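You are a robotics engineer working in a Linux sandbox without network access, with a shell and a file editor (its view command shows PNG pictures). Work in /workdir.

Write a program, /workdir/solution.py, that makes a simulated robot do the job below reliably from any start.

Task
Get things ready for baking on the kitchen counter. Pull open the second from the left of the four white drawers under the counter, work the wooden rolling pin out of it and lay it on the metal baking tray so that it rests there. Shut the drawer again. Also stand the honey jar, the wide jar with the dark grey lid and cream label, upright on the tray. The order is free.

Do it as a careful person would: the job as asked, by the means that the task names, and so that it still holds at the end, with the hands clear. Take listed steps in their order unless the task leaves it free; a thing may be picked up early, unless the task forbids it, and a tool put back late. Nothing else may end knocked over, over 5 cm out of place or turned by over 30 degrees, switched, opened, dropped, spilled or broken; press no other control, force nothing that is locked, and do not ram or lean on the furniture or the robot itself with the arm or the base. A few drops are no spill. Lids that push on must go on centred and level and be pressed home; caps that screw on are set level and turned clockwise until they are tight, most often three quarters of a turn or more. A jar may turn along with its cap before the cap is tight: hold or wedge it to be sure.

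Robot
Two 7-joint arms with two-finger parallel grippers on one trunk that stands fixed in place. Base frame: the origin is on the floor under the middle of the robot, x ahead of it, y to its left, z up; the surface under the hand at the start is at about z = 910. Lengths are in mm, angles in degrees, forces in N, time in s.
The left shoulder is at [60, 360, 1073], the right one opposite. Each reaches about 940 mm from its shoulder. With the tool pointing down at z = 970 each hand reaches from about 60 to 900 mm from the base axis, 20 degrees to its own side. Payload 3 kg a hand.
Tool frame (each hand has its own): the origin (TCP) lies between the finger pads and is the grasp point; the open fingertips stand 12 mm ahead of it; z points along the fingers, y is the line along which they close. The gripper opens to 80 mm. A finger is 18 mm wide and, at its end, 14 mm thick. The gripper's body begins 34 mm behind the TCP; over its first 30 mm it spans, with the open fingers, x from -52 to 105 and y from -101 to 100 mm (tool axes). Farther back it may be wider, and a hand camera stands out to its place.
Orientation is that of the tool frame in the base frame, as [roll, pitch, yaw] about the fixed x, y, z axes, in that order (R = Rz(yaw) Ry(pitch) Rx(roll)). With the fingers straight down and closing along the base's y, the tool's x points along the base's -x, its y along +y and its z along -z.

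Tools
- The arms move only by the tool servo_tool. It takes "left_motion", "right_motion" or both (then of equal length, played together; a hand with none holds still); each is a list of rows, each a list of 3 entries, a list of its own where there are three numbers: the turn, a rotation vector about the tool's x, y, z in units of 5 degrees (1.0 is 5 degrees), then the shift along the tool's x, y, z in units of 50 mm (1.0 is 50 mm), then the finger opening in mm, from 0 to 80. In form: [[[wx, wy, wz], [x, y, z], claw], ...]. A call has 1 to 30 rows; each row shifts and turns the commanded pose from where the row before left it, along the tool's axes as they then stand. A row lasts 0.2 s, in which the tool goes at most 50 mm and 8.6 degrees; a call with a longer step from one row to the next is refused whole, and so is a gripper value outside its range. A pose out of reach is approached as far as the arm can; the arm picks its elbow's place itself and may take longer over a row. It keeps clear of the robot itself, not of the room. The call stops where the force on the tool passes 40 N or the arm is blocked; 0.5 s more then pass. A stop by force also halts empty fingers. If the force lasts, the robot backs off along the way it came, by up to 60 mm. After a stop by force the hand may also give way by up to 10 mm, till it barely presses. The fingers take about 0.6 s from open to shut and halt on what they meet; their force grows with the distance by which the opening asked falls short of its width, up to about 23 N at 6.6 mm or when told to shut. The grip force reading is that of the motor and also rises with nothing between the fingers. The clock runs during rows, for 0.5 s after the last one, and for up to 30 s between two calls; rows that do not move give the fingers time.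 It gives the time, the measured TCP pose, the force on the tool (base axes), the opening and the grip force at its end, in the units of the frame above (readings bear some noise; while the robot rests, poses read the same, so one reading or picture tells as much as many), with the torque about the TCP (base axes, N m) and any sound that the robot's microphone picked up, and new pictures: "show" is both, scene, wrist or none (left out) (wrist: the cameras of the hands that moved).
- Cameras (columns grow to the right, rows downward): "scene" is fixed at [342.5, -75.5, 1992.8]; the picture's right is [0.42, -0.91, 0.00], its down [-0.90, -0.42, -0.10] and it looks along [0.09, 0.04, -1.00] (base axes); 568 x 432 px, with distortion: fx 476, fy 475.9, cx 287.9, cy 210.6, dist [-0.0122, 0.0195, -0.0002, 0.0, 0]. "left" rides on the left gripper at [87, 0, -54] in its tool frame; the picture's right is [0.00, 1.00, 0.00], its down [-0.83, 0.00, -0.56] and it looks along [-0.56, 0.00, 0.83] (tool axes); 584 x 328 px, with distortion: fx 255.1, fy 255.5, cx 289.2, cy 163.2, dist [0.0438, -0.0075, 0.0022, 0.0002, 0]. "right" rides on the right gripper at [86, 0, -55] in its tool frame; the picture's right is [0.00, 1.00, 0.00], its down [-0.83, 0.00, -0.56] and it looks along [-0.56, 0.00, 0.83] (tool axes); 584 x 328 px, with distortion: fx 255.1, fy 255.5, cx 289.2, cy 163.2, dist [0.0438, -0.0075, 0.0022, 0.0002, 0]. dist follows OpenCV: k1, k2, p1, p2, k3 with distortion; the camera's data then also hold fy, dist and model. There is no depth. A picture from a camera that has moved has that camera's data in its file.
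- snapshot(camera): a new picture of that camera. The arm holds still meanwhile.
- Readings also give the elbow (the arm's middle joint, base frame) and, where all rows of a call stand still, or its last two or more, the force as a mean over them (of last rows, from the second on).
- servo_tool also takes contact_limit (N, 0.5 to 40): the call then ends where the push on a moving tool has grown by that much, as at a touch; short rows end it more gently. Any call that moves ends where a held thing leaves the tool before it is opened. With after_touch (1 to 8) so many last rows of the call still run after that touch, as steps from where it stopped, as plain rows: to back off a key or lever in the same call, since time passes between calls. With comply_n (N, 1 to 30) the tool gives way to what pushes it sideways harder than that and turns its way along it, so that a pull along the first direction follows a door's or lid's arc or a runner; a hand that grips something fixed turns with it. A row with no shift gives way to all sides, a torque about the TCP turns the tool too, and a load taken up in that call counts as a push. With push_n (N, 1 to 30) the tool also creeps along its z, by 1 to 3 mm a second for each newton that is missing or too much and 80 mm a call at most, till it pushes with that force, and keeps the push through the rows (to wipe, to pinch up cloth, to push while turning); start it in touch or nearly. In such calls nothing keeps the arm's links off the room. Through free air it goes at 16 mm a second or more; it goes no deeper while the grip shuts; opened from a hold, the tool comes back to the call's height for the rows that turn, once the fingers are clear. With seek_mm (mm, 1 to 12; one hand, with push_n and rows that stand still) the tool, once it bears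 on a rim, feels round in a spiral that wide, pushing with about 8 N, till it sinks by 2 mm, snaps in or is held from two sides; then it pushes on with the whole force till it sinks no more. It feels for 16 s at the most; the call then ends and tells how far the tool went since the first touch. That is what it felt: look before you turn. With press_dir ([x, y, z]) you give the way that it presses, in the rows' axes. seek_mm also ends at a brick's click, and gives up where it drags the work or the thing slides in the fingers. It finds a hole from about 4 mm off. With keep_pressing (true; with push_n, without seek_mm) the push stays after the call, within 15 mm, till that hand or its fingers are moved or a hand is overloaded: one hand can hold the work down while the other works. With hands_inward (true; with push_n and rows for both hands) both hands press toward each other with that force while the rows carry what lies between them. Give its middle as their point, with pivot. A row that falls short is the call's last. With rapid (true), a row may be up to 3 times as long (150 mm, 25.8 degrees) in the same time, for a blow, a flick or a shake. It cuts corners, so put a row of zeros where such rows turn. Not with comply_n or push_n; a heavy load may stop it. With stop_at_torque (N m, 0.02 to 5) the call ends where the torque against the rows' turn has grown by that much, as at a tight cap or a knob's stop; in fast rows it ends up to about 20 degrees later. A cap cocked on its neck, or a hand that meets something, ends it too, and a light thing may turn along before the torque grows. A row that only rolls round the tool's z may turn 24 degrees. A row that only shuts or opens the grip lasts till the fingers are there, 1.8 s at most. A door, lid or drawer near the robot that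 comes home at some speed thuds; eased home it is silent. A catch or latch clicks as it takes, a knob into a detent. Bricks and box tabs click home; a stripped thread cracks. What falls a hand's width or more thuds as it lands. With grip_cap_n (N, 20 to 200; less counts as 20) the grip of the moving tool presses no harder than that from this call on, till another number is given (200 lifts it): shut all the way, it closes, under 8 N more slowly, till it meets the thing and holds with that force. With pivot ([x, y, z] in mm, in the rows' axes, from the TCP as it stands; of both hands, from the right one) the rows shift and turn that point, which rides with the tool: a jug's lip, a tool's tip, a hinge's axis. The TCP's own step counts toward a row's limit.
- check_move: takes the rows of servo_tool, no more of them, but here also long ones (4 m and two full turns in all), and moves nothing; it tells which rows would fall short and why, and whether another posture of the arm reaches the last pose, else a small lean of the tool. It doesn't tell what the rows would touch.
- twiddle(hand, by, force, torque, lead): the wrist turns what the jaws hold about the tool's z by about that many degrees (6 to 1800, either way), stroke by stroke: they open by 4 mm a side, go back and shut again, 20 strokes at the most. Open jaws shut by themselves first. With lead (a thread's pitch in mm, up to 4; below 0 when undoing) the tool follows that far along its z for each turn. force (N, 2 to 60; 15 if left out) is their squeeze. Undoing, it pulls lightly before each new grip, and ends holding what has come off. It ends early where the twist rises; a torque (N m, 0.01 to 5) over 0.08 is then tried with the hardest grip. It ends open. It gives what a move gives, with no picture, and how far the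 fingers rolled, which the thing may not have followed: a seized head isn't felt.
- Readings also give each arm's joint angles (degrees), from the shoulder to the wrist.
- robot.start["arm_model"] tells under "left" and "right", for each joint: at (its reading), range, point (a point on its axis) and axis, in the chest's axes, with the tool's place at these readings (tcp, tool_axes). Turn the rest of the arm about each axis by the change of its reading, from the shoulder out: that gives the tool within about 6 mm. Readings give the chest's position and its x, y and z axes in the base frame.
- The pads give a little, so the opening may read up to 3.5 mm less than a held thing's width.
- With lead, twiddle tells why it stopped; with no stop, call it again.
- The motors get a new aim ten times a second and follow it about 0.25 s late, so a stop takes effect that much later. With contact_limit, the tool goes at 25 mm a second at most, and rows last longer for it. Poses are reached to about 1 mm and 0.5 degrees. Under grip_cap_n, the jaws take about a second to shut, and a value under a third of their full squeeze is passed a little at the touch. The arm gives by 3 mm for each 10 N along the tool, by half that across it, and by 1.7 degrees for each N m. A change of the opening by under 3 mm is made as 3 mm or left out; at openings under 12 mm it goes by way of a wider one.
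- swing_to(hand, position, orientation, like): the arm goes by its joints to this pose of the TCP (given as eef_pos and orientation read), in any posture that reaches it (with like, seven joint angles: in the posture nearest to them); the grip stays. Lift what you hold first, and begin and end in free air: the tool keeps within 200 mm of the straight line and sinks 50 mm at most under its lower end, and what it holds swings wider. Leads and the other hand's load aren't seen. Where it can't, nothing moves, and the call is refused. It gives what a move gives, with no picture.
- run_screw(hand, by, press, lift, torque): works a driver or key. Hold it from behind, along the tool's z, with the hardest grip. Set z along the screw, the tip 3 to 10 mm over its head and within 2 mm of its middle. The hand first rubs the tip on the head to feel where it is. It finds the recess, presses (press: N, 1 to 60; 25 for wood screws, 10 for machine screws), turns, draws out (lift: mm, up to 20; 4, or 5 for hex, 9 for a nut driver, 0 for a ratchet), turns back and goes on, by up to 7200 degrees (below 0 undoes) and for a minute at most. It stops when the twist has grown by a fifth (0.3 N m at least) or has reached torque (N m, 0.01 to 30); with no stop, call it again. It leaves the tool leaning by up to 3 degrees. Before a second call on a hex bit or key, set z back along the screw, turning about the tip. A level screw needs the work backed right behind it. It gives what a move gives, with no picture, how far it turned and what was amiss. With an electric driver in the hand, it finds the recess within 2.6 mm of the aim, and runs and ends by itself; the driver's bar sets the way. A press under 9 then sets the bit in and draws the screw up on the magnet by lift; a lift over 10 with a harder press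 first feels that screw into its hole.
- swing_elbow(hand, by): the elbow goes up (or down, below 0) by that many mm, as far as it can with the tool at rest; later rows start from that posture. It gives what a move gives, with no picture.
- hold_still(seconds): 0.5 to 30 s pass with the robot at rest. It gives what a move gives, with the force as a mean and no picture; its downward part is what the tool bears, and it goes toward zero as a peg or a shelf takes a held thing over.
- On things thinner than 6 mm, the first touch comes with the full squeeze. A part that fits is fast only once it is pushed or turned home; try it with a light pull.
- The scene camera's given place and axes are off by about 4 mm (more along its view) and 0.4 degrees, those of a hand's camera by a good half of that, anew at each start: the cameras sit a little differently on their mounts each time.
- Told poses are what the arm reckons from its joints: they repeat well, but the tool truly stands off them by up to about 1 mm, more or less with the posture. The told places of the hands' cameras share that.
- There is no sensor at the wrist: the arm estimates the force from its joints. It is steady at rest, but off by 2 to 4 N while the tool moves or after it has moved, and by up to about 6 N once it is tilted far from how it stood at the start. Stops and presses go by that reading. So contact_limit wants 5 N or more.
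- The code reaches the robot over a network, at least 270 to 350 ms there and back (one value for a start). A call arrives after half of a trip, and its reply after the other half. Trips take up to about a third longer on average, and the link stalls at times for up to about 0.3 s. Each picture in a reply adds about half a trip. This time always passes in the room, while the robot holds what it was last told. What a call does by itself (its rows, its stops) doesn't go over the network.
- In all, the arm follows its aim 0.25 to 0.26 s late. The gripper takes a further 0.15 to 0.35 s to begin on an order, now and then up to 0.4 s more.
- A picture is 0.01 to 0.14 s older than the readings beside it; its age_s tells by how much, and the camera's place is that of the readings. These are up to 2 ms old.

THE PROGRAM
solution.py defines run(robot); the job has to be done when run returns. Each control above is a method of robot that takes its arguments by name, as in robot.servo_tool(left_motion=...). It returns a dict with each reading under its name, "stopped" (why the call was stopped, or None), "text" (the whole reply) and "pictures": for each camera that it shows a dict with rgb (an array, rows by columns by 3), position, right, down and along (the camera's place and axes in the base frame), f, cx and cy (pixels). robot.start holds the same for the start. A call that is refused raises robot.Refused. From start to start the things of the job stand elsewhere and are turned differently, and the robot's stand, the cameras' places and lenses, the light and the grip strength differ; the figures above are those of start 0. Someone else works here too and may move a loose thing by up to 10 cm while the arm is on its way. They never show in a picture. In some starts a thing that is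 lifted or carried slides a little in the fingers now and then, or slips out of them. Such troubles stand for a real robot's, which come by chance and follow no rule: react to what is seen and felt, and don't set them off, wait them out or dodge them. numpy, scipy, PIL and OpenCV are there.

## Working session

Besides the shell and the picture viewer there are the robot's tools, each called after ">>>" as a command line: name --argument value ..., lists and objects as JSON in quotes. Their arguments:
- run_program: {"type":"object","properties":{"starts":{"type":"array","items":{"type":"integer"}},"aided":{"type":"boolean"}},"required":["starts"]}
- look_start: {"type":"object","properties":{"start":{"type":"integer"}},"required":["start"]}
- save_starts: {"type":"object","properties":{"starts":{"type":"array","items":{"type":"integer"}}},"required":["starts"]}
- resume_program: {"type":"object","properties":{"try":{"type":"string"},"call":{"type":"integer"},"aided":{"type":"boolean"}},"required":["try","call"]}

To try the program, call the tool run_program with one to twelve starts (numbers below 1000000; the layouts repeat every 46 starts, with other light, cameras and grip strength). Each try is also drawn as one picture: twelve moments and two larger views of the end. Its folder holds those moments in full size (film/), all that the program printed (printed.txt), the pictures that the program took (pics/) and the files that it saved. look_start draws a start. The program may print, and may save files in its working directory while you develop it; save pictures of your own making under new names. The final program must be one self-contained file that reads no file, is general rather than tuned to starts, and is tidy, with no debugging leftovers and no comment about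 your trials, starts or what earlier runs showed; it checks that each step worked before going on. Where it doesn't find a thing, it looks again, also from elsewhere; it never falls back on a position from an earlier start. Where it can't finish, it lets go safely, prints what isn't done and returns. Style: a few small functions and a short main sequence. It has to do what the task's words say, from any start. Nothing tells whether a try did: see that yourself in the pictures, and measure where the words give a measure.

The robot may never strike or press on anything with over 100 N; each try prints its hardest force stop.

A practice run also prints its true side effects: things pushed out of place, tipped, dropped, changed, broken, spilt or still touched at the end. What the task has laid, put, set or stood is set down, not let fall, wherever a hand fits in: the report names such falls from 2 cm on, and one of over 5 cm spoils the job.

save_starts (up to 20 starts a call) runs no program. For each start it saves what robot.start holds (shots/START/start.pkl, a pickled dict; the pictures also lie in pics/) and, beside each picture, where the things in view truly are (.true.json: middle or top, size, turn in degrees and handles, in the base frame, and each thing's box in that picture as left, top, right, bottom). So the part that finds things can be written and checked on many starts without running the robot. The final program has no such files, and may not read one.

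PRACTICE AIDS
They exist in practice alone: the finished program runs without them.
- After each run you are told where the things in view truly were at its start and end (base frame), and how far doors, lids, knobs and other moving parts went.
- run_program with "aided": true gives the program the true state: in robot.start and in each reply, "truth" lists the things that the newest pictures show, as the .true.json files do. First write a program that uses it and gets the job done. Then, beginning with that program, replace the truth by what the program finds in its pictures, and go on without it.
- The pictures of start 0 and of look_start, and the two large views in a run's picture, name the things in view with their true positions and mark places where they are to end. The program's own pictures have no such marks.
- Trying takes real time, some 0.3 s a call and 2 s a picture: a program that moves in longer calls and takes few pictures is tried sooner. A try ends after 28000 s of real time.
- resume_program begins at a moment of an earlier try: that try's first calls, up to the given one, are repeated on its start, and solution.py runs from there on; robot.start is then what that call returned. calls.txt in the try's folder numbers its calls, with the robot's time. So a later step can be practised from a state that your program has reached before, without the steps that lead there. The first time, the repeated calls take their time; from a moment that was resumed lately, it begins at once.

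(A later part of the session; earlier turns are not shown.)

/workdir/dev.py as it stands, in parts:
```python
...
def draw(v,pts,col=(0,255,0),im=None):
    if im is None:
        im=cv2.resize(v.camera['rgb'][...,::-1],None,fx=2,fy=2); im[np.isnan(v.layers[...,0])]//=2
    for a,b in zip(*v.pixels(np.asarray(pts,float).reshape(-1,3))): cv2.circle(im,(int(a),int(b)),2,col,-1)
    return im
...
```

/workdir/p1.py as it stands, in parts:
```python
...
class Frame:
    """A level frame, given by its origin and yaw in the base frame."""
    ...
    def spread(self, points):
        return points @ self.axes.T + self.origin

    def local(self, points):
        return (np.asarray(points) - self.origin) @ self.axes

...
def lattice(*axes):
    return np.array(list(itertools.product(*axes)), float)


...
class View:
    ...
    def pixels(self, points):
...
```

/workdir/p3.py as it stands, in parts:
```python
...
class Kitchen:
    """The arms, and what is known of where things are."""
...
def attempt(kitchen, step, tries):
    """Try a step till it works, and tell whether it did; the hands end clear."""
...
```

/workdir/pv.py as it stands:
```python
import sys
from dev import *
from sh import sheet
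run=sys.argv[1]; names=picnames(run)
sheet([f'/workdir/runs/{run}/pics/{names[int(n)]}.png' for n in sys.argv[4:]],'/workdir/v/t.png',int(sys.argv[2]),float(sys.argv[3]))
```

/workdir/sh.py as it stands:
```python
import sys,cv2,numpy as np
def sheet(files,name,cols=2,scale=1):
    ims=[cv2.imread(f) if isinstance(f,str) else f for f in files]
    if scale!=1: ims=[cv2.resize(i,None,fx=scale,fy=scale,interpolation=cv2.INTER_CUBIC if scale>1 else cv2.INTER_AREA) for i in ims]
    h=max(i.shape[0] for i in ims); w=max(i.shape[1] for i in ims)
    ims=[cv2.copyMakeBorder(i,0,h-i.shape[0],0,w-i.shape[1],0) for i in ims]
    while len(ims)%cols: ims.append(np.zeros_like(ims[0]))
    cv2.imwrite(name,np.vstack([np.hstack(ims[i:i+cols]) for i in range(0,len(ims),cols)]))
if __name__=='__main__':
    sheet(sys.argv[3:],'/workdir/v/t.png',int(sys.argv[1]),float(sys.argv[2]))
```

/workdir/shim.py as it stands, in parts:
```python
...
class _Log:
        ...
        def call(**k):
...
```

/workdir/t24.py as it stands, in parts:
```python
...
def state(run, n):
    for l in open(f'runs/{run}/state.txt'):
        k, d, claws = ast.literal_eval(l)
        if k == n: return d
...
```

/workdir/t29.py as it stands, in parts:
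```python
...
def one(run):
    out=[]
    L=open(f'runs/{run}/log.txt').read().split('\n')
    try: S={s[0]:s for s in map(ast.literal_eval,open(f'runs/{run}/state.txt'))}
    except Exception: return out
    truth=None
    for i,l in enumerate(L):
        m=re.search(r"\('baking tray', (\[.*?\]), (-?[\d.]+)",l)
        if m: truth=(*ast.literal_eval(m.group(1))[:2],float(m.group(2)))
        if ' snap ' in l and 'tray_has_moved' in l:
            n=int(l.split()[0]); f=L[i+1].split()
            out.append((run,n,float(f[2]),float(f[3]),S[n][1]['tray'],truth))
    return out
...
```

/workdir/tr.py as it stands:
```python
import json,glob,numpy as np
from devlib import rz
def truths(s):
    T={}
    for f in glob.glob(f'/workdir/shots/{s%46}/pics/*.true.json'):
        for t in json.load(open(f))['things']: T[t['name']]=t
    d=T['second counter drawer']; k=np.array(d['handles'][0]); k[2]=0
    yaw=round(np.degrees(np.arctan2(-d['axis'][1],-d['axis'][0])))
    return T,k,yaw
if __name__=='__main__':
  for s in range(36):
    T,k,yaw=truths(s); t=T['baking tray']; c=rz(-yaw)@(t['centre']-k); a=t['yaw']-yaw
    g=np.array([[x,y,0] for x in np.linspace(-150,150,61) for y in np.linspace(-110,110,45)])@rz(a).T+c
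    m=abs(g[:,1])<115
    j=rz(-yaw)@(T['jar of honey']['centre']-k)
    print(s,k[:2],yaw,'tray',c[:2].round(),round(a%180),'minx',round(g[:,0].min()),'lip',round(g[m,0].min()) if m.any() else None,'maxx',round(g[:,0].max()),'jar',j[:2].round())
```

View /workdir/runs/033_start36/film.png

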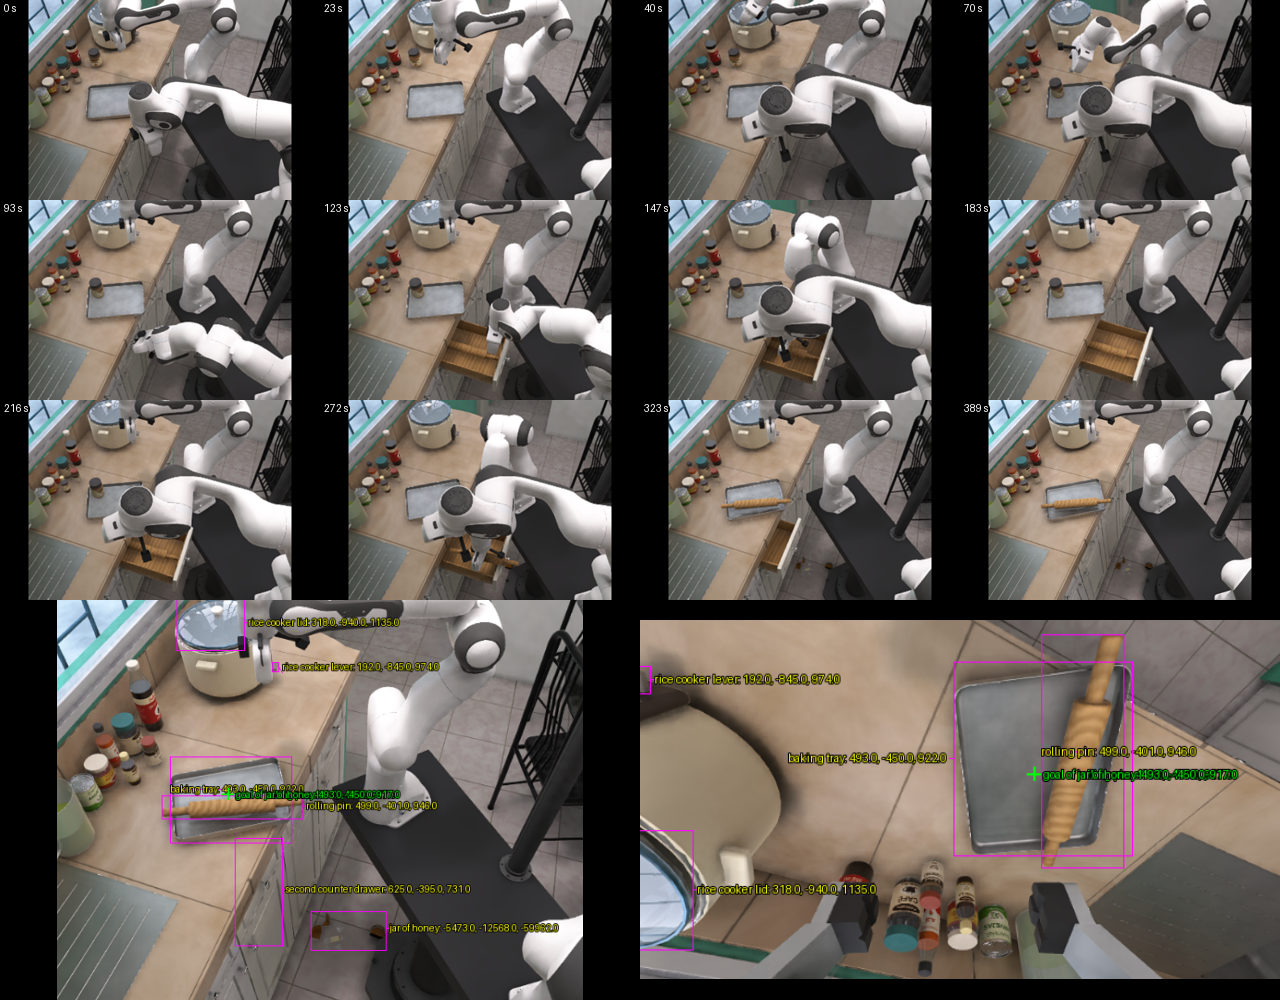

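```bash
cd /workdir && cat > t30.py <<'E'
from dev import *
import ast, kin
def load_run(run):
    S={s[0]:s[1] for s in map(ast.literal_eval,open(f'runs/{run}/state.txt'))}
    J={j[0]:j for j in map(ast.literal_eval,open(f'runs/{run}/joints.txt'))}
    L={int(l.split()[0]):l for l in open(f'runs/{run}/log.txt') if l[0].isdigit()}
    return S,J,L
def rect_gap(p,low,high):
    d=np.maximum(np.maximum(low-p,p-high),0); return np.linalg.norm(d,axis=-1)
if __name__=='__main__':
    S,J,L=load_run('033_start36')
    for n in (62,64,65,79,93,106,107,120,121,123):
        h,q=J[n][1:]; t,R,P,A=kin.fk(h,q); K=Frame(*S[n]['cabinet']); T=Frame(*S[n]['tray'])
        print(n,q,'tcp',K.local(t),'wrist',K.local(P[4]),'elbow',K.local(P[3]),'ax6',(A[5]@K.axes*100).round(),'j7',K.local(P[6]))
    print('tray corners',K.local(T.spread(lattice([-150,150],[-110,110],[935]))), 'shoulder',K.local(P[0]))
E
python t30.py; python pv.py 033_start36 2 1.3 103 117
```

```text
62 [-22.3, -12.8, 59.6, 158.3, 23.7, 29.7, 61.1] tcp [-135.6    2.3  890.5] wrist [-176.7  -77.5 1096.8] elbow [-269.1 -321.4 1390.4] ax6 [-88.  48.   1.] j7 [-135.     1.   990.5]
64 [7.0, 21.9, 10.7, 148.9, -57.3, 14.5, 118.4] tcp [-75.4  -5.  758. ] wrist [-62.9 -73.4 971.9] elbow [-108.3 -213.5 1336. ] ax6 [-87. -48. -10.] j7 [-89.4  -0.8 856.9]
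65 [8.0, 22.4, 9.7, 148.6, -57.8, 14.1, 119.0] tcp [-75.5  -4.4 755.4] wrist [-62.4 -72.7 969.4] elbow [-108.5 -210.5 1334.2] ax6 [-87. -49. -10.] j7 [-89.5  -0.3 854.3]
79 [7.1, 22.3, 10.3, 148.4, -58.3, 14.2, 119.1] tcp [-73.   -2.8 757.1] wrist [-60.2 -72.1 970.7] elbow [-106.9 -212.1 1334.6] ax6 [-87. -49. -11.] j7 [-87.2   0.8 856. ]
93 [6.0, 22.2, 11.3, 148.6, -58.4, 14.4, 118.9] tcp [-73.8  -3.9 757.6] wrist [-60.3 -73.1 971.2] elbow [-105.3 -213.9 1335. ] ax6 [-87. -49. -10.] j7 [-87.7  -0.3 856.5]
106 [5.9, 22.0, 11.3, 148.7, -57.6, 14.6, 118.2] tcp [-72.2  -4.6 758.4] wrist [-59.9 -73.6 972.1] elbow [-105.6 -214.8 1335.7] ax6 [-87. -47. -10.] j7 [-86.   -0.6 857.3]
107 [20.9, 25.8, -2.3, 147.2, -55.6, 9.1, 118.6] tcp [-75.4  -1.  737. ] wrist [-63.6 -70.2 950.7] elbow [-125.7 -183.2 1321.7] ax6 [-86. -49. -11.] j7 [-90.2   2.6 835.9]
120 [8.5, 21.5, 9.3, 149.0, -57.4, 13.8, 118.7] tcp [-75.   -3.1 760.1] wrist [-63.2 -73.4 973.4] elbow [-111.8 -213.2 1337.2] ax6 [-87. -48. -11.] j7 [-89.5   0.1 859. ]
121 [24.3, 27.8, -6.2, 147.0, -55.9, 6.4, 119.8] tcp [-74.4  -5.8 726.5] wrist [-60.6 -74.8 940.2] elbow [-129.2 -172.6 1314.3] ax6 [-86. -50. -11.] j7 [-88.6  -2.4 825.4]
123 [24.6, 28.5, -7.5, 146.3, -57.0, 4.1, 119.9] tcp [-69.6  -0.1 726.5] wrist [-53.5 -75.  938. ] elbow [-127.5 -170.2 1311.7] ax6 [-86. -50. -11.] j7 [-83.    0.4 825.6]
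tray corners [[  57.3 -293.5  935. ]
 [ -35.5  -94.1  935. ]
 [ 329.3 -166.9  935. ]
 [ 236.4   32.5  935. ]] shoulder [-214.4 -375.6 1073. ]
```

View /workdir/runs/032_start36/film/09_217s.png

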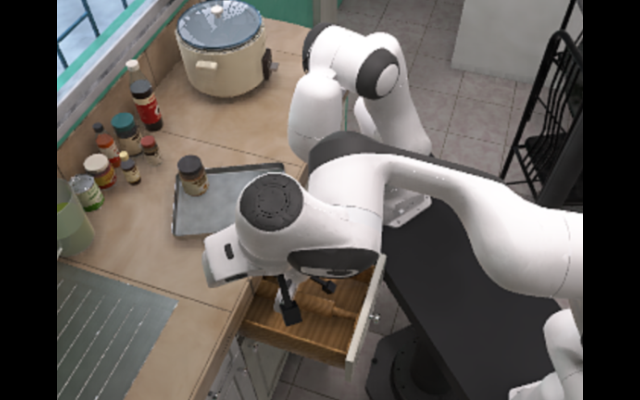

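```bash
cd /workdir && cat > t31.py <<'E'
from t30 import *
import sys
seen={}
for r in sorted(glob.glob('runs/02[3-6]_*')+glob.glob('runs/03[0-9]_*')):
    run=os.path.basename(r)
    if not os.path.exists(r+'/state.txt'): continue
    S,J,L=load_run(run); best=None
    for n,(_,h,q) in J.items():
        if n not in S or not re.search('take_pin|draw_pin_out|rake_pin|see_pin|pick_up_pin|slide_by',L[n]) or 'park' in L[n]: continue
        t,R,P,A=kin.fk(h,q); K=Frame(*S[n]['cabinet']); T=Frame(*S[n]['tray'])
        pts=P[4]+np.outer([0,40,80],A[5])
        g=min(rect_gap(T.local(pts),np.array([-150,-110,910]),np.array([150,110,935])).min(), rect_gap(K.local(pts),np.array([0,-900,830]),np.array([700,900,910])).min())
        if best is None or g<best[0]: best=(round(g),run,n,re.search('take_pin|draw_pin_out|rake_pin|see_pin|pick_up_pin|slide_by_\\w+',L[n]).group(),h[0],'yaw',round(K.yaw),'open',round(S[n]['opening']),'wrist',K.local(P[4]).round(),'tcp',K.local(t).round(),'q',np.round(q[3:]))
    lay=sid(run)%46
    if best and (lay not in seen or best[0]<seen[lay][0]): seen[lay]=best
for lay,b in sorted(seen.items(),key=lambda kv:kv[1][0])[:16]: print(lay,*b)
print(len(seen))
E
python t31.py
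```

```text
36 26 033_start36 123 take_pin r yaw -45 open 306 wrist [-53. -75. 938.] tcp [-70.  -0. 726.] q [146. -57.   4. 120.]
1 43 025_start1 64 take_pin l yaw 46 open 358 wrist [-114.   91.  921.] tcp [-93. -20. 726.] q [120. -20.  11. 108.]
29 48 031_start75 61 take_pin l yaw 0 open 358 wrist [-113.   79.  933.] tcp [-86.  -5. 726.] q [122. -56.  24. 113.]
33 49 031_start79 65 take_pin r yaw -45 open 355 wrist [-86. -65. 941.] tcp [-118.   -8.  726.] q [139. -76.  25. 118.]
0 75 026_start46 62 take_pin r yaw 0 open 326 wrist [-103.  -93.  922.] tcp [-91.  17. 726.] q [108. -60.  25. 104.]
25 84 025_start25 60 rake_pin r yaw 0 open 323 wrist [ -82. -122.  926.] tcp [-82.  36. 766.] q [111. -54.  13.  73.]
26 85 031_start72 60 take_pin r yaw 0 open 320 wrist [-92. -95. 935.] tcp [-84.  -8. 727.] q [131. -74.  21.  80.]
9 96 030_start55 61 take_pin r yaw 0 open 319 wrist [-93. -96. 934.] tcp [-82. -11. 726.] q [118. -66.  30.  77.]
7 99 026_start53 66 rake_pin r yaw -45 open 356 wrist [-92. -78. 945.] tcp [-100.    1.  735.] q [146. -55.   6. 120.]
22 103 030_start68 60 take_pin r yaw 0 open 358 wrist [-103. -102.  918.] tcp [-84.  15. 727.] q [111. -57.  22.  71.]
8 105 030_start54 59 rake_pin r yaw 0 open 322 wrist [-105. -125.  906.] tcp [-85.  50. 764.] q [121. -46. -14.  95.]
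28 107 031_start74 81 take_pin r yaw 0 open 358 wrist [-107. -100.  917.] tcp [-85.  18. 727.] q [ 90. -57.  34.  81.]
13 108 025_start13 60 take_pin r yaw 0 open 358 wrist [-133. -103.  916.] tcp [-111.   15.  726.] q [108. -54.  24.  58.]
18 109 030_start64 60 rake_pin r yaw 0 open 358 wrist [-109. -101.  919.] tcp [-85.  30. 737.] q [ 92. -58.  28.  95.]
23 111 031_start69 61 rake_pin r yaw 0 open 358 wrist [-147.  -96.  936.] tcp [-121.   -0.  734.] q [110. -58.  30.  76.]
32 115 031_start78 90 take_pin r yaw 0 open 358 wrist [-125.  -82.  934.] tcp [-97.  -1. 726.] q [ 92. -53.  43. 100.]
37
```

```bash
cd /workdir && cat > t31.py <<'E'
from t30 import *
import sys
seen={}
for r in sorted(glob.glob('runs/02[3-6]_*')+glob.glob('runs/03[0-9]_*')):
    run=os.path.basename(r)
    if not os.path.exists(r+'/state.txt'): continue
    S,J,L=load_run(run); best=None
    ts=np.array([ast.literal_eval(t) for t in re.findall(r"\('baking tray', (\[.*?\])",''.join(L.values()))]); moved=np.ptp(ts[:,:2],axis=0).max() if len(ts) else -1
    for n,(_,h,q) in J.items():
        if n not in S or not re.search('take_pin|draw_pin_out|rake_pin|see_pin|pick_up_pin|slide_by',L[n]) or 'park' in L[n]: continue
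        t,R,P,A=kin.fk(h,q); K=Frame(*S[n]['cabinet']); T=Frame(*S[n]['tray'])
        pts=P[4]-np.outer([0,40,80],A[5])
        gt,gc=rect_gap(T.local(pts),np.array([-150,-110,910]),np.array([150,110,935])), rect_gap(K.local(pts),np.array([0,-900,830]),np.array([700,900,910]))
        g=min(gt.min(),gc.min())
        c=K.local(T.spread(lattice([-150,150],[-110,110],[935]))); c=c[c[:,0].argmin()][:2]
        if best is None or g<best[0]: best=(round(g),run[:3]+run[9:].rjust(3,'_'),n,re.search('take|draw|rake|see|pick|slide_by_\\w+',L[n]).group(),h[0],'yaw',round(K.yaw),'op',round(S[n]['opening']),'T',gt.round(),'C',gc.round(),'w',K.local(P[4]).round(),'corner',c.round(),'mv',moved)
    lay=sid(run)%46
    if best and (lay not in seen or best[0]<seen[lay][0]): seen[lay]=best
for lay,b in sorted(seen.items(),key=lambda kv:kv[1][0])[:18]: print(lay,*[str(x).replace('.','').replace('  ',' ') if isinstance(x,np.ndarray) else x for x in b])
E
python t31.py; cat tr.py | head -30
```

```text
0 4 026_46 63 take r yaw 0 op 326 T [75 36 4] C [104 67 35] w [-103 -93 922] corner [-28 -87] mv 0.0
25 5 025_25 61 rake r yaw 0 op 323 T [182 142 103] C [85 45 5] w [ -85 -111 898] corner [ 81 -391] mv 0.0
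33 15 031_79 65 take r yaw -45 op 355 T [49 22 15] C [91 69 50] w [-86 -65 941] corner [-41 -13] mv 3.0
36 26 033_36 123 take r yaw -45 op 306 T [26 30 35] C [60 38 37] w [-53 -75 938] corner [-36 -94] mv 9.0
8 27 030_54 60 rake r yaw 0 op 322 T [125 87 49] C [106 66 27] w [-106 -111 874] corner [ 11 -83] mv 0.0
22 28 030_68 60 take r yaw 0 op 358 T [109 83 57] C [103 64 28] w [-103 -102 918] corner [ -37 -189] mv 0.0
26 28 031_72 61 take r yaw 0 op 320 T [85 55 28] C [95 62 40] w [-92 -95 935] corner [ -24 -150] mv 0.0
9 29 025__9 61 take r yaw 0 op 319 T [101 64 29] C [97 63 39] w [-94 -97 934] corner [ -31 -366] mv 0.0
28 32 031_74 81 take r yaw 0 op 358 T [143 107 70] C [107 68 32] w [-107 -100 917] corner [ 11 -11] mv 0.0
13 33 025_13 60 take r yaw 0 op 358 T [108 69 33] C [133 94 55] w [-133 -103 916] corner [-25 -91] mv 0.0
23 35 031_69 61 rake r yaw 0 op 358 T [111 72 35] C [149 112 77] w [-147 -96 936] corner [ -36 -106] mv 0.0
18 37 030_64 60 rake r yaw 0 op 358 T [219 179 140] C [109 71 37] w [-109 -101 919] corner [ 105 -354] mv 0.0
7 42 026_53 73 take r yaw -45 op 356 T [192 153 115] C [104 69 42] w [-101 -84 933] corner [ 83 -239] mv 0.0
32 43 031_78 90 take r yaw 0 op 358 T [115 77 43] C [127 90 57] w [-125 -82 934] corner [ -12 -108] mv 0.0
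34 48 031_80 69 take r yaw 0 op 358 T [167 128 88] C [115 78 48] w [-112 -78 934] corner [49 13] mv 0.0
15 49 026_61 69 take r yaw 0 op 358 T [125 99 73] C [118 81 49] w [-117 -92 930] corner [ -29 -182] mv 0.0
24 50 031_70 61 take r yaw 0 op 358 T [146 107 69] C [116 80 50] w [-112 -73 938] corner [  9 -216] mv 0.0
16 51 026_62 61 take r yaw 0 op 358 T [138 99 61] C [117 81 51] w [-114 -76 939] corner [ -14 -246] mv 0.0
import json,glob,numpy as np
from devlib import rz
def truths(s):
    T={}
    for f in glob.glob(f'/workdir/shots/{s%46}/pics/*.true.json'):
        for t in json.load(open(f))['things']: T[t['name']]=t
    d=T['second counter drawer']; k=np.array(d['handles'][0]); k[2]=0
    yaw=round(np.degrees(np.arctan2(-d['axis'][1],-d['axis'][0])))
    return T,k,yaw
if __name__=='__main__':
  for s in range(36):
    T,k,yaw=truths(s); t=T['baking tray']; c=rz(-yaw)@(t['centre']-k); a=t['yaw']-yaw
    g=np.array([[x,y,0] for x in np.linspace(-150,150,61) for y in np.linspace(-110,110,45)])@rz(a).T+c
    m=abs(g[:,1])<115
    j=rz(-yaw)@(T['jar of honey']['centre']-k)
    print(s,k[:2],yaw,'tray',c[:2].round(),round(a%180),'minx',round(g[:,0].min()),'lip',round(g[m,0].min()) if m.any() else None,'maxx',round(g[:,0].max()),'jar',j[:2].round())
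```

```bash
cd /workdir && cat > t32.py <<'E'
from t30 import *
ims=[]
for run,n in (('030_start47',50),('033_start36',129),('031_start79',28),('030_start48',75)):
    S,J,L=load_run(run); v=call(run,n); other='left' if 'right' in L[n][:20] else 'right'
    m=max(k for k,j in J.items() if k<n and j[1]==other); t,R,P,A=kin.fk(other,J[m][2]); print(run,other,J[m][2])
    im=draw(v,P[4]+np.outer(np.arange(0,131,10),A[5]),(0,255,0)); draw(v,P[4]-np.outer(np.arange(10,61,10),A[5]),(0,0,255),im)
    draw(v,P[4]-np.outer(np.arange(20,384,20),A[4]),(255,0,0),im); draw(v,t-np.outer(np.arange(0,290,10),R[:,2]),(0,255,255),im)
    u,w=v.pixels(P[4]); x0,y0=np.clip(u-330,0,1168-660),np.clip(w-220,0,656-440); ims.append(im[y0:y0+440,x0:x0+660])
cv2.imwrite('v/t.png',np.vstack([np.hstack(ims[:2]),np.hstack(ims[2:])]))
E
python t32.py
```

```text
030_start47 left [21.4, 54.4, -1.2, 59.7, 2.1, 14.9, -181.1]
033_start36 right [2.4, -15.4, -7.4, 150.6, -7.0, 37.5, 20.8]
031_start79 right [-7.9, -14.1, -7.8, 154.6, -12.6, 1.5, -170.2]
030_start48 right [-17.9, 29.5, 43.7, 100.8, -28.8, 52.4, 38.1]
```

View /workdir/v/t.png

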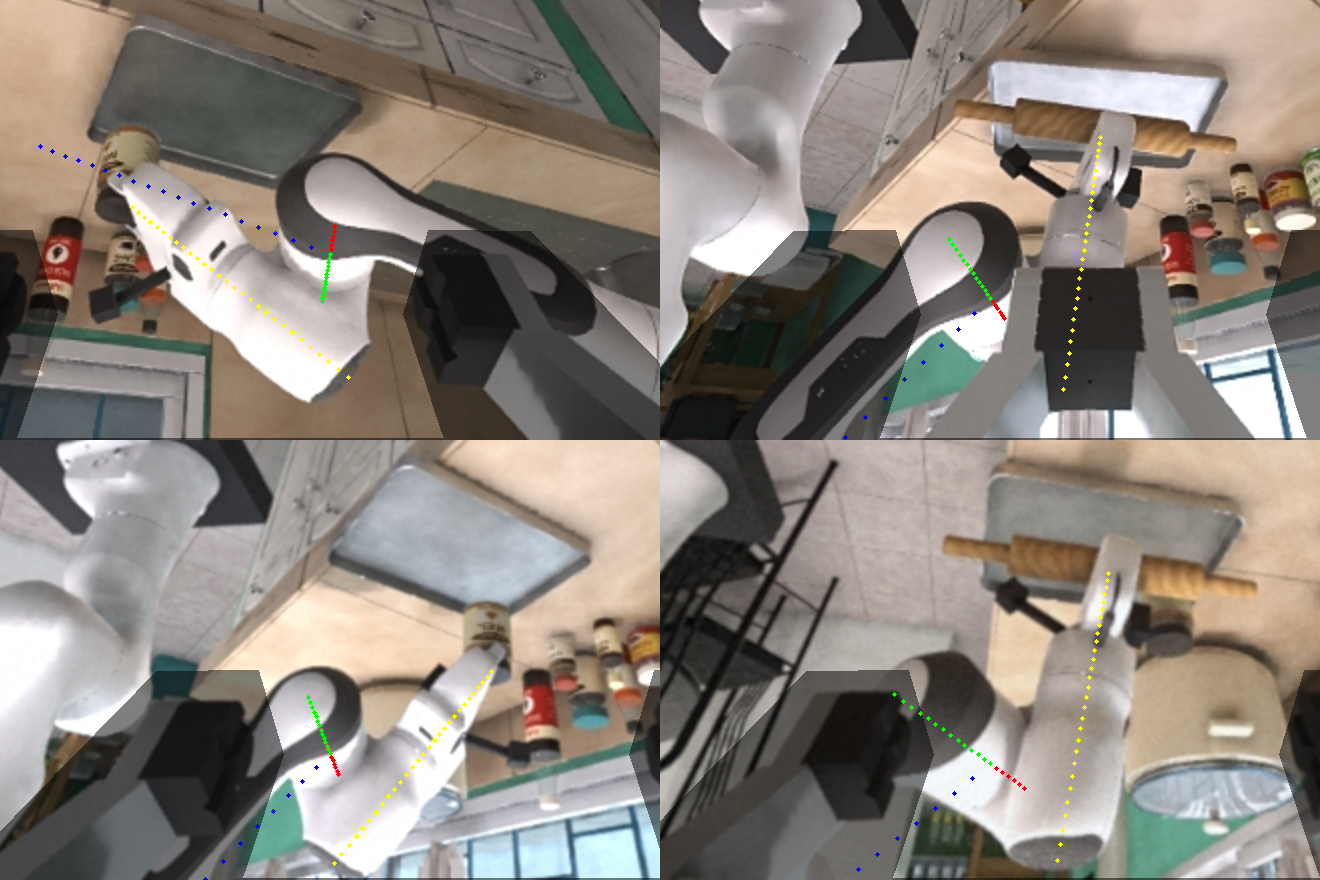

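```bash
cd /workdir && sed -i "s/pts=P\[4\]-np.outer(\[0,40,80\],A\[5\])/pts=P[4]+np.outer([0,40,80],A[5])*(1 if h=='right' else -1)/; s/\[:18\]/[:9]/" t31.py && python t31.py; grep -h "pin plan" runs/02[3-6]_*/log.txt runs/03[013]_*/log.txt | sort | uniq -c; for r in runs/02[56]_* runs/03[013]_*; do y=$(tail -1 $r/state.txt | python -c "import sys,ast; s=ast.literal_eval(sys.stdin.read())[1]; print(round(s['cabinet'][2]/45)*45, round(s['cabinet'][0]), round(s['cabinet'][1]))"); [ "${y:0:1}" != 0 ] && echo $r $y $(grep -m1 "pin plan" $r/log.txt) $(grep -m1 "check.*pin_plan" $r/log.txt | grep -o "short by [0-9]* mm"|head -1); done
```

```text
36 26 033_36 123 take r yaw -45 op 306 T [26 52 89] C [ 60 91 123] w [-53 -75 938] corner [-36 -94] mv 9.0
33 49 031_79 65 take r yaw -45 op 355 T [ 49 78 107] C [ 91 116 142] w [-86 -65 941] corner [-41 -13] mv 3.0
0 75 026_46 62 take r yaw 0 op 326 T [ 75 114 154] C [104 142 181] w [-103 -93 922] corner [-28 -87] mv 0.0
25 84 025_25 60 rake r yaw 0 op 323 T [178 218 258] C [ 84 123 163] w [ -82 -122 926] corner [ 81 -391] mv 0.0
26 85 031_72 60 take r yaw 0 op 320 T [ 85 115 148] C [ 95 132 169] w [-92 -95 935] corner [ -24 -150] mv 0.0
9 96 030_55 61 take r yaw 0 op 319 T [107 144 180] C [ 96 133 171] w [-93 -96 934] corner [ -26 -368] mv 0.0
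7 99 026_53 66 rake r yaw -45 op 356 T [183 218 253] C [ 99 132 167] w [-92 -78 945] corner [ 83 -239] mv 0.0
22 103 030_68 60 take r yaw 0 op 358 T [109 137 169] C [103 142 182] w [-103 -102 918] corner [ -37 -189] mv 0.0
8 105 030_54 59 rake r yaw 0 op 322 T [123 162 200] C [105 145 184] w [-105 -125 906] corner [ 11 -83] mv 0.0
      6   # pin plan left 0.0
     74   # pin plan right 0.0
runs/025_start1 45 609 131 # pin plan left 0.0
runs/026_start53 -45 515 -287 # pin plan right 0.0
runs/026_start63 -45 518 -291 # pin plan right 0.0
runs/030_start47 45 608 126 # pin plan left 0.0
runs/030_start63 -45 518 -291 # pin plan right 0.0
runs/031_start79 -45 516 -216 # pin plan right 0.0
runs/033_start36 -45 478 -248 # pin plan right 0.0
```

```bash
cd /workdir && sed -n 18,48p runs/032_start38/calls.txt | tr '\n' ';'; cat > e17.py <<'E'

def _run(robot):
    kitchen = Kitchen(robot)
    attempt(kitchen, locate_cabinet, 2)
    attempt(kitchen, stand_jar, TRIES)
E
(cat p1.py p2.py p3.py shim.py e17.py; echo "TRIES=1") > solution.py
```

```text
18 26.8 s snapshot;19 28.9 s servo_tool;20 29.2 s snapshot;21 33.7 s swing_to;22 37.3 s servo_tool;23 42.3 s swing_to;24 42.6 s snapshot;25 43.2 s check_move;26 45.8 s servo_tool;27 46.1 s snapshot;28 48.2 s servo_tool;29 49.7 s servo_tool;30 54.6 s swing_to;31 57.4 s swing_to;32 60.7 s servo_tool;33 61.0 s snapshot;34 63.4 s servo_tool;35 63.9 s snapshot;36 66.8 s servo_tool;37 67.1 s snapshot;38 71.6 s swing_to;39 75.1 s servo_tool;40 79.9 s swing_to;41 80.3 s snapshot;42 81.1 s check_move;43 81.4 s check_move;44 81.8 s check_move;45 82.1 s check_move;46 82.4 s check_move;47 82.8 s check_move;48 83.2 s check_move;
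```

>>> resume_program --try "032_start38" --call 31 --aided true

```text
start 38: the program ran to its end; ended at 142 s after 55 calls; force stops 0; side effects: none; picture: runs/034_start38/film.png
truly, at the start (base frame, mm): second counter drawer middle [771.0, 212.0, 731.0], slid to 0.0 (shut 0.0, open 370.0); baking tray middle [723.0, -2.0, 922.0], turned -107.0 degrees; jar of honey middle [940.0, -75.0, 962.0], turned -93.0 degrees; rice cooker lever middle [783.0, -412.0, 974.0], slid to -0.0 (shut 0.0, open 16.0); rice cooker lid middle [940.0, -390.0, 1135.0], turned -90.0 degrees; rice cooker pot middle [940.0, -390.0, 1033.0], turned -90.0 degrees; rice cooker middle [934.0, -391.0, 1005.0], turned -82.0 degrees
truly, at the end (base frame, mm): second counter drawer middle [771.0, 212.0, 731.0], slid to 0.0 (shut 0.0, open 370.0); baking tray middle [723.0, -2.0, 922.0], turned -107.0 degrees; jar of honey middle [978.0, -133.0, 962.0], turned -94.0 degrees
truly, parts that move: second counter drawer slides from 0 (shut) to 370 (open) mm: 0 at the start, 0 to 0 on the way, 0 at the end; rice cooker lever slides from 0 (shut) to 16 (open) mm: -0 at the start, -0 to -0 on the way, -0 at the end; third counter drawer slides from 0 (shut) to 370 (open) mm: 0 at the start, 0 to 0 on the way, 0 at the end
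stand_jar: the right arm was stopped short
```

```bash
cd /workdir && python lg.py 034_start38 12 70 | cut -c1-150 | awk '/check/{c++; if(c>4) next} {print}'; tail -1 runs/034_start38/state.txt
```

```text
12 snap L locate_cabinet (drawer [771 212 731] 0) (tray [723 -2 922] -107 0) (jar [977 -131 962] -93 0)
  # cabinet 0.69 1.43
13 R aim 78 [364 -330 1151] [180 9 -180] F [1 1 0] gap 80
14 L aim 80 [362 506 1149] [-180 9 -180] F [0 -1 1] gap 80
15 snap R locate_cabinet
16 snap L locate_cabinet
  # cabinet 0.75 1.5
17 swing R [park] 84 [330 -520 1250] [180 0 160] F [1 1 2] gap 80
18 swing L [park] 86 [330 520 1249] [-180 0 -160] F [-1 0 0] gap 80
19 L aim 89 [602 59 1252] [180 -2 -180] F [-2 1 1] gap 80
20 snap L survey
21 L aim 91 [682 10 1274] [-180 11 -180] F [-1 1 0] gap 80
22 snap L survey
23 L aim 94 [578 -139 1284] [180 18 169] F [-2 1 -1] gap 80
24 snap L survey
  # tray 0.93
  # jar 0.94
  # cooker 0.48
25 swing L [park] 99 [330 520 1250] [-180 0 -160] F [-1 1 0] gap 80
26 L aim 102 [627 380 1319] [180 14 103] F [-1 0 0] gap 80
27 swing R [pick_jar] 107 [797 -175 1220] [180 -58 14] F [-1 0 -2] gap 80
28 snap R follow_jar
  # jar 0.99
29 check R jar_heading row 1 2 3 4 (row 1: the arm is stretched; 5 mm and 1°; no clear posture reaches the last pose from here)
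30 check R jar_heading row 1 2 3 4 (row 1: the arm is stretched; 16 mm and 4°; no clear posture reaches the last pose from here)
31 check R jar_heading row 1 2 3 4 (row 1: the arm is stretched; 28 mm and 7°; no clear posture reaches the last pose from here)
32 check R jar_heading row 2 3 4 (row 2: the arm is stretched; 56 mm and 3°; no clear posture reaches the last pose from here)
  # heading 13.97 -2.03 58.0 -18.4
44 R pick_jar 116 [909 -131 1049] [-180 -58 -2] F [-1 2 -2] gap 80
45 snap R follow_jar
  # jar 0.99
46 R pick_jar 121 [970 -134 1004] [-180 -58 -2] F [-1 3 -2] gap 80
47 R [g pick_jar] 123 [970 -133 1004] [180 -58 -2] F [0 3 -1] gap 68
48 R pick_jar 125 [970 -132 1016] [180 -58 -2] F [-1 0 -6] gap 68   row 2 (row 2: the arm is stretched; 11 mm and 0°)
stand_jar: the R arm was stopped short
49 R [g let_go] 126 [970 -132 1015] [180 -58 -2] F [-1 0 -5] gap 68
50 R let_go 128 [970 -132 1004] [180 -58 -2] F [-1 1 -5] gap 68 stopped in row 5 (R hand): touch
51 R [g let_go] 130 [970 -133 1002] [180 -58 -2] F [0 1 -1] gap 80
52 R withdraw 132 [895 -130 1050] [-180 -58 -2] F [1 0 -2] gap 80
53 R withdraw 134 [735 -174 1201] [180 -58 -2] F [-1 1 -2] gap 80
54 swing R [park] 139 [331 -520 1250] [-180 0 160] F [2 0 1] gap 80
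55 swing L [park] 142 [330 521 1250] [-180 0 -160] F [0 1 0] gap 80
(55, {'cabinet': [565.1079397172216, 208.75250146658607, 0.38], 'tray': [718.0980952460831, -4.944148897150461, 72.38], 'jar': [978.7276512437445, -132.10178534335802], 'pin': None, 'cooker': [922.6554600221111, -370.18890379289655], 'opening': 0.0, 'pin_taken': False, 'failures': 0}, [80.0, 80.0])
```

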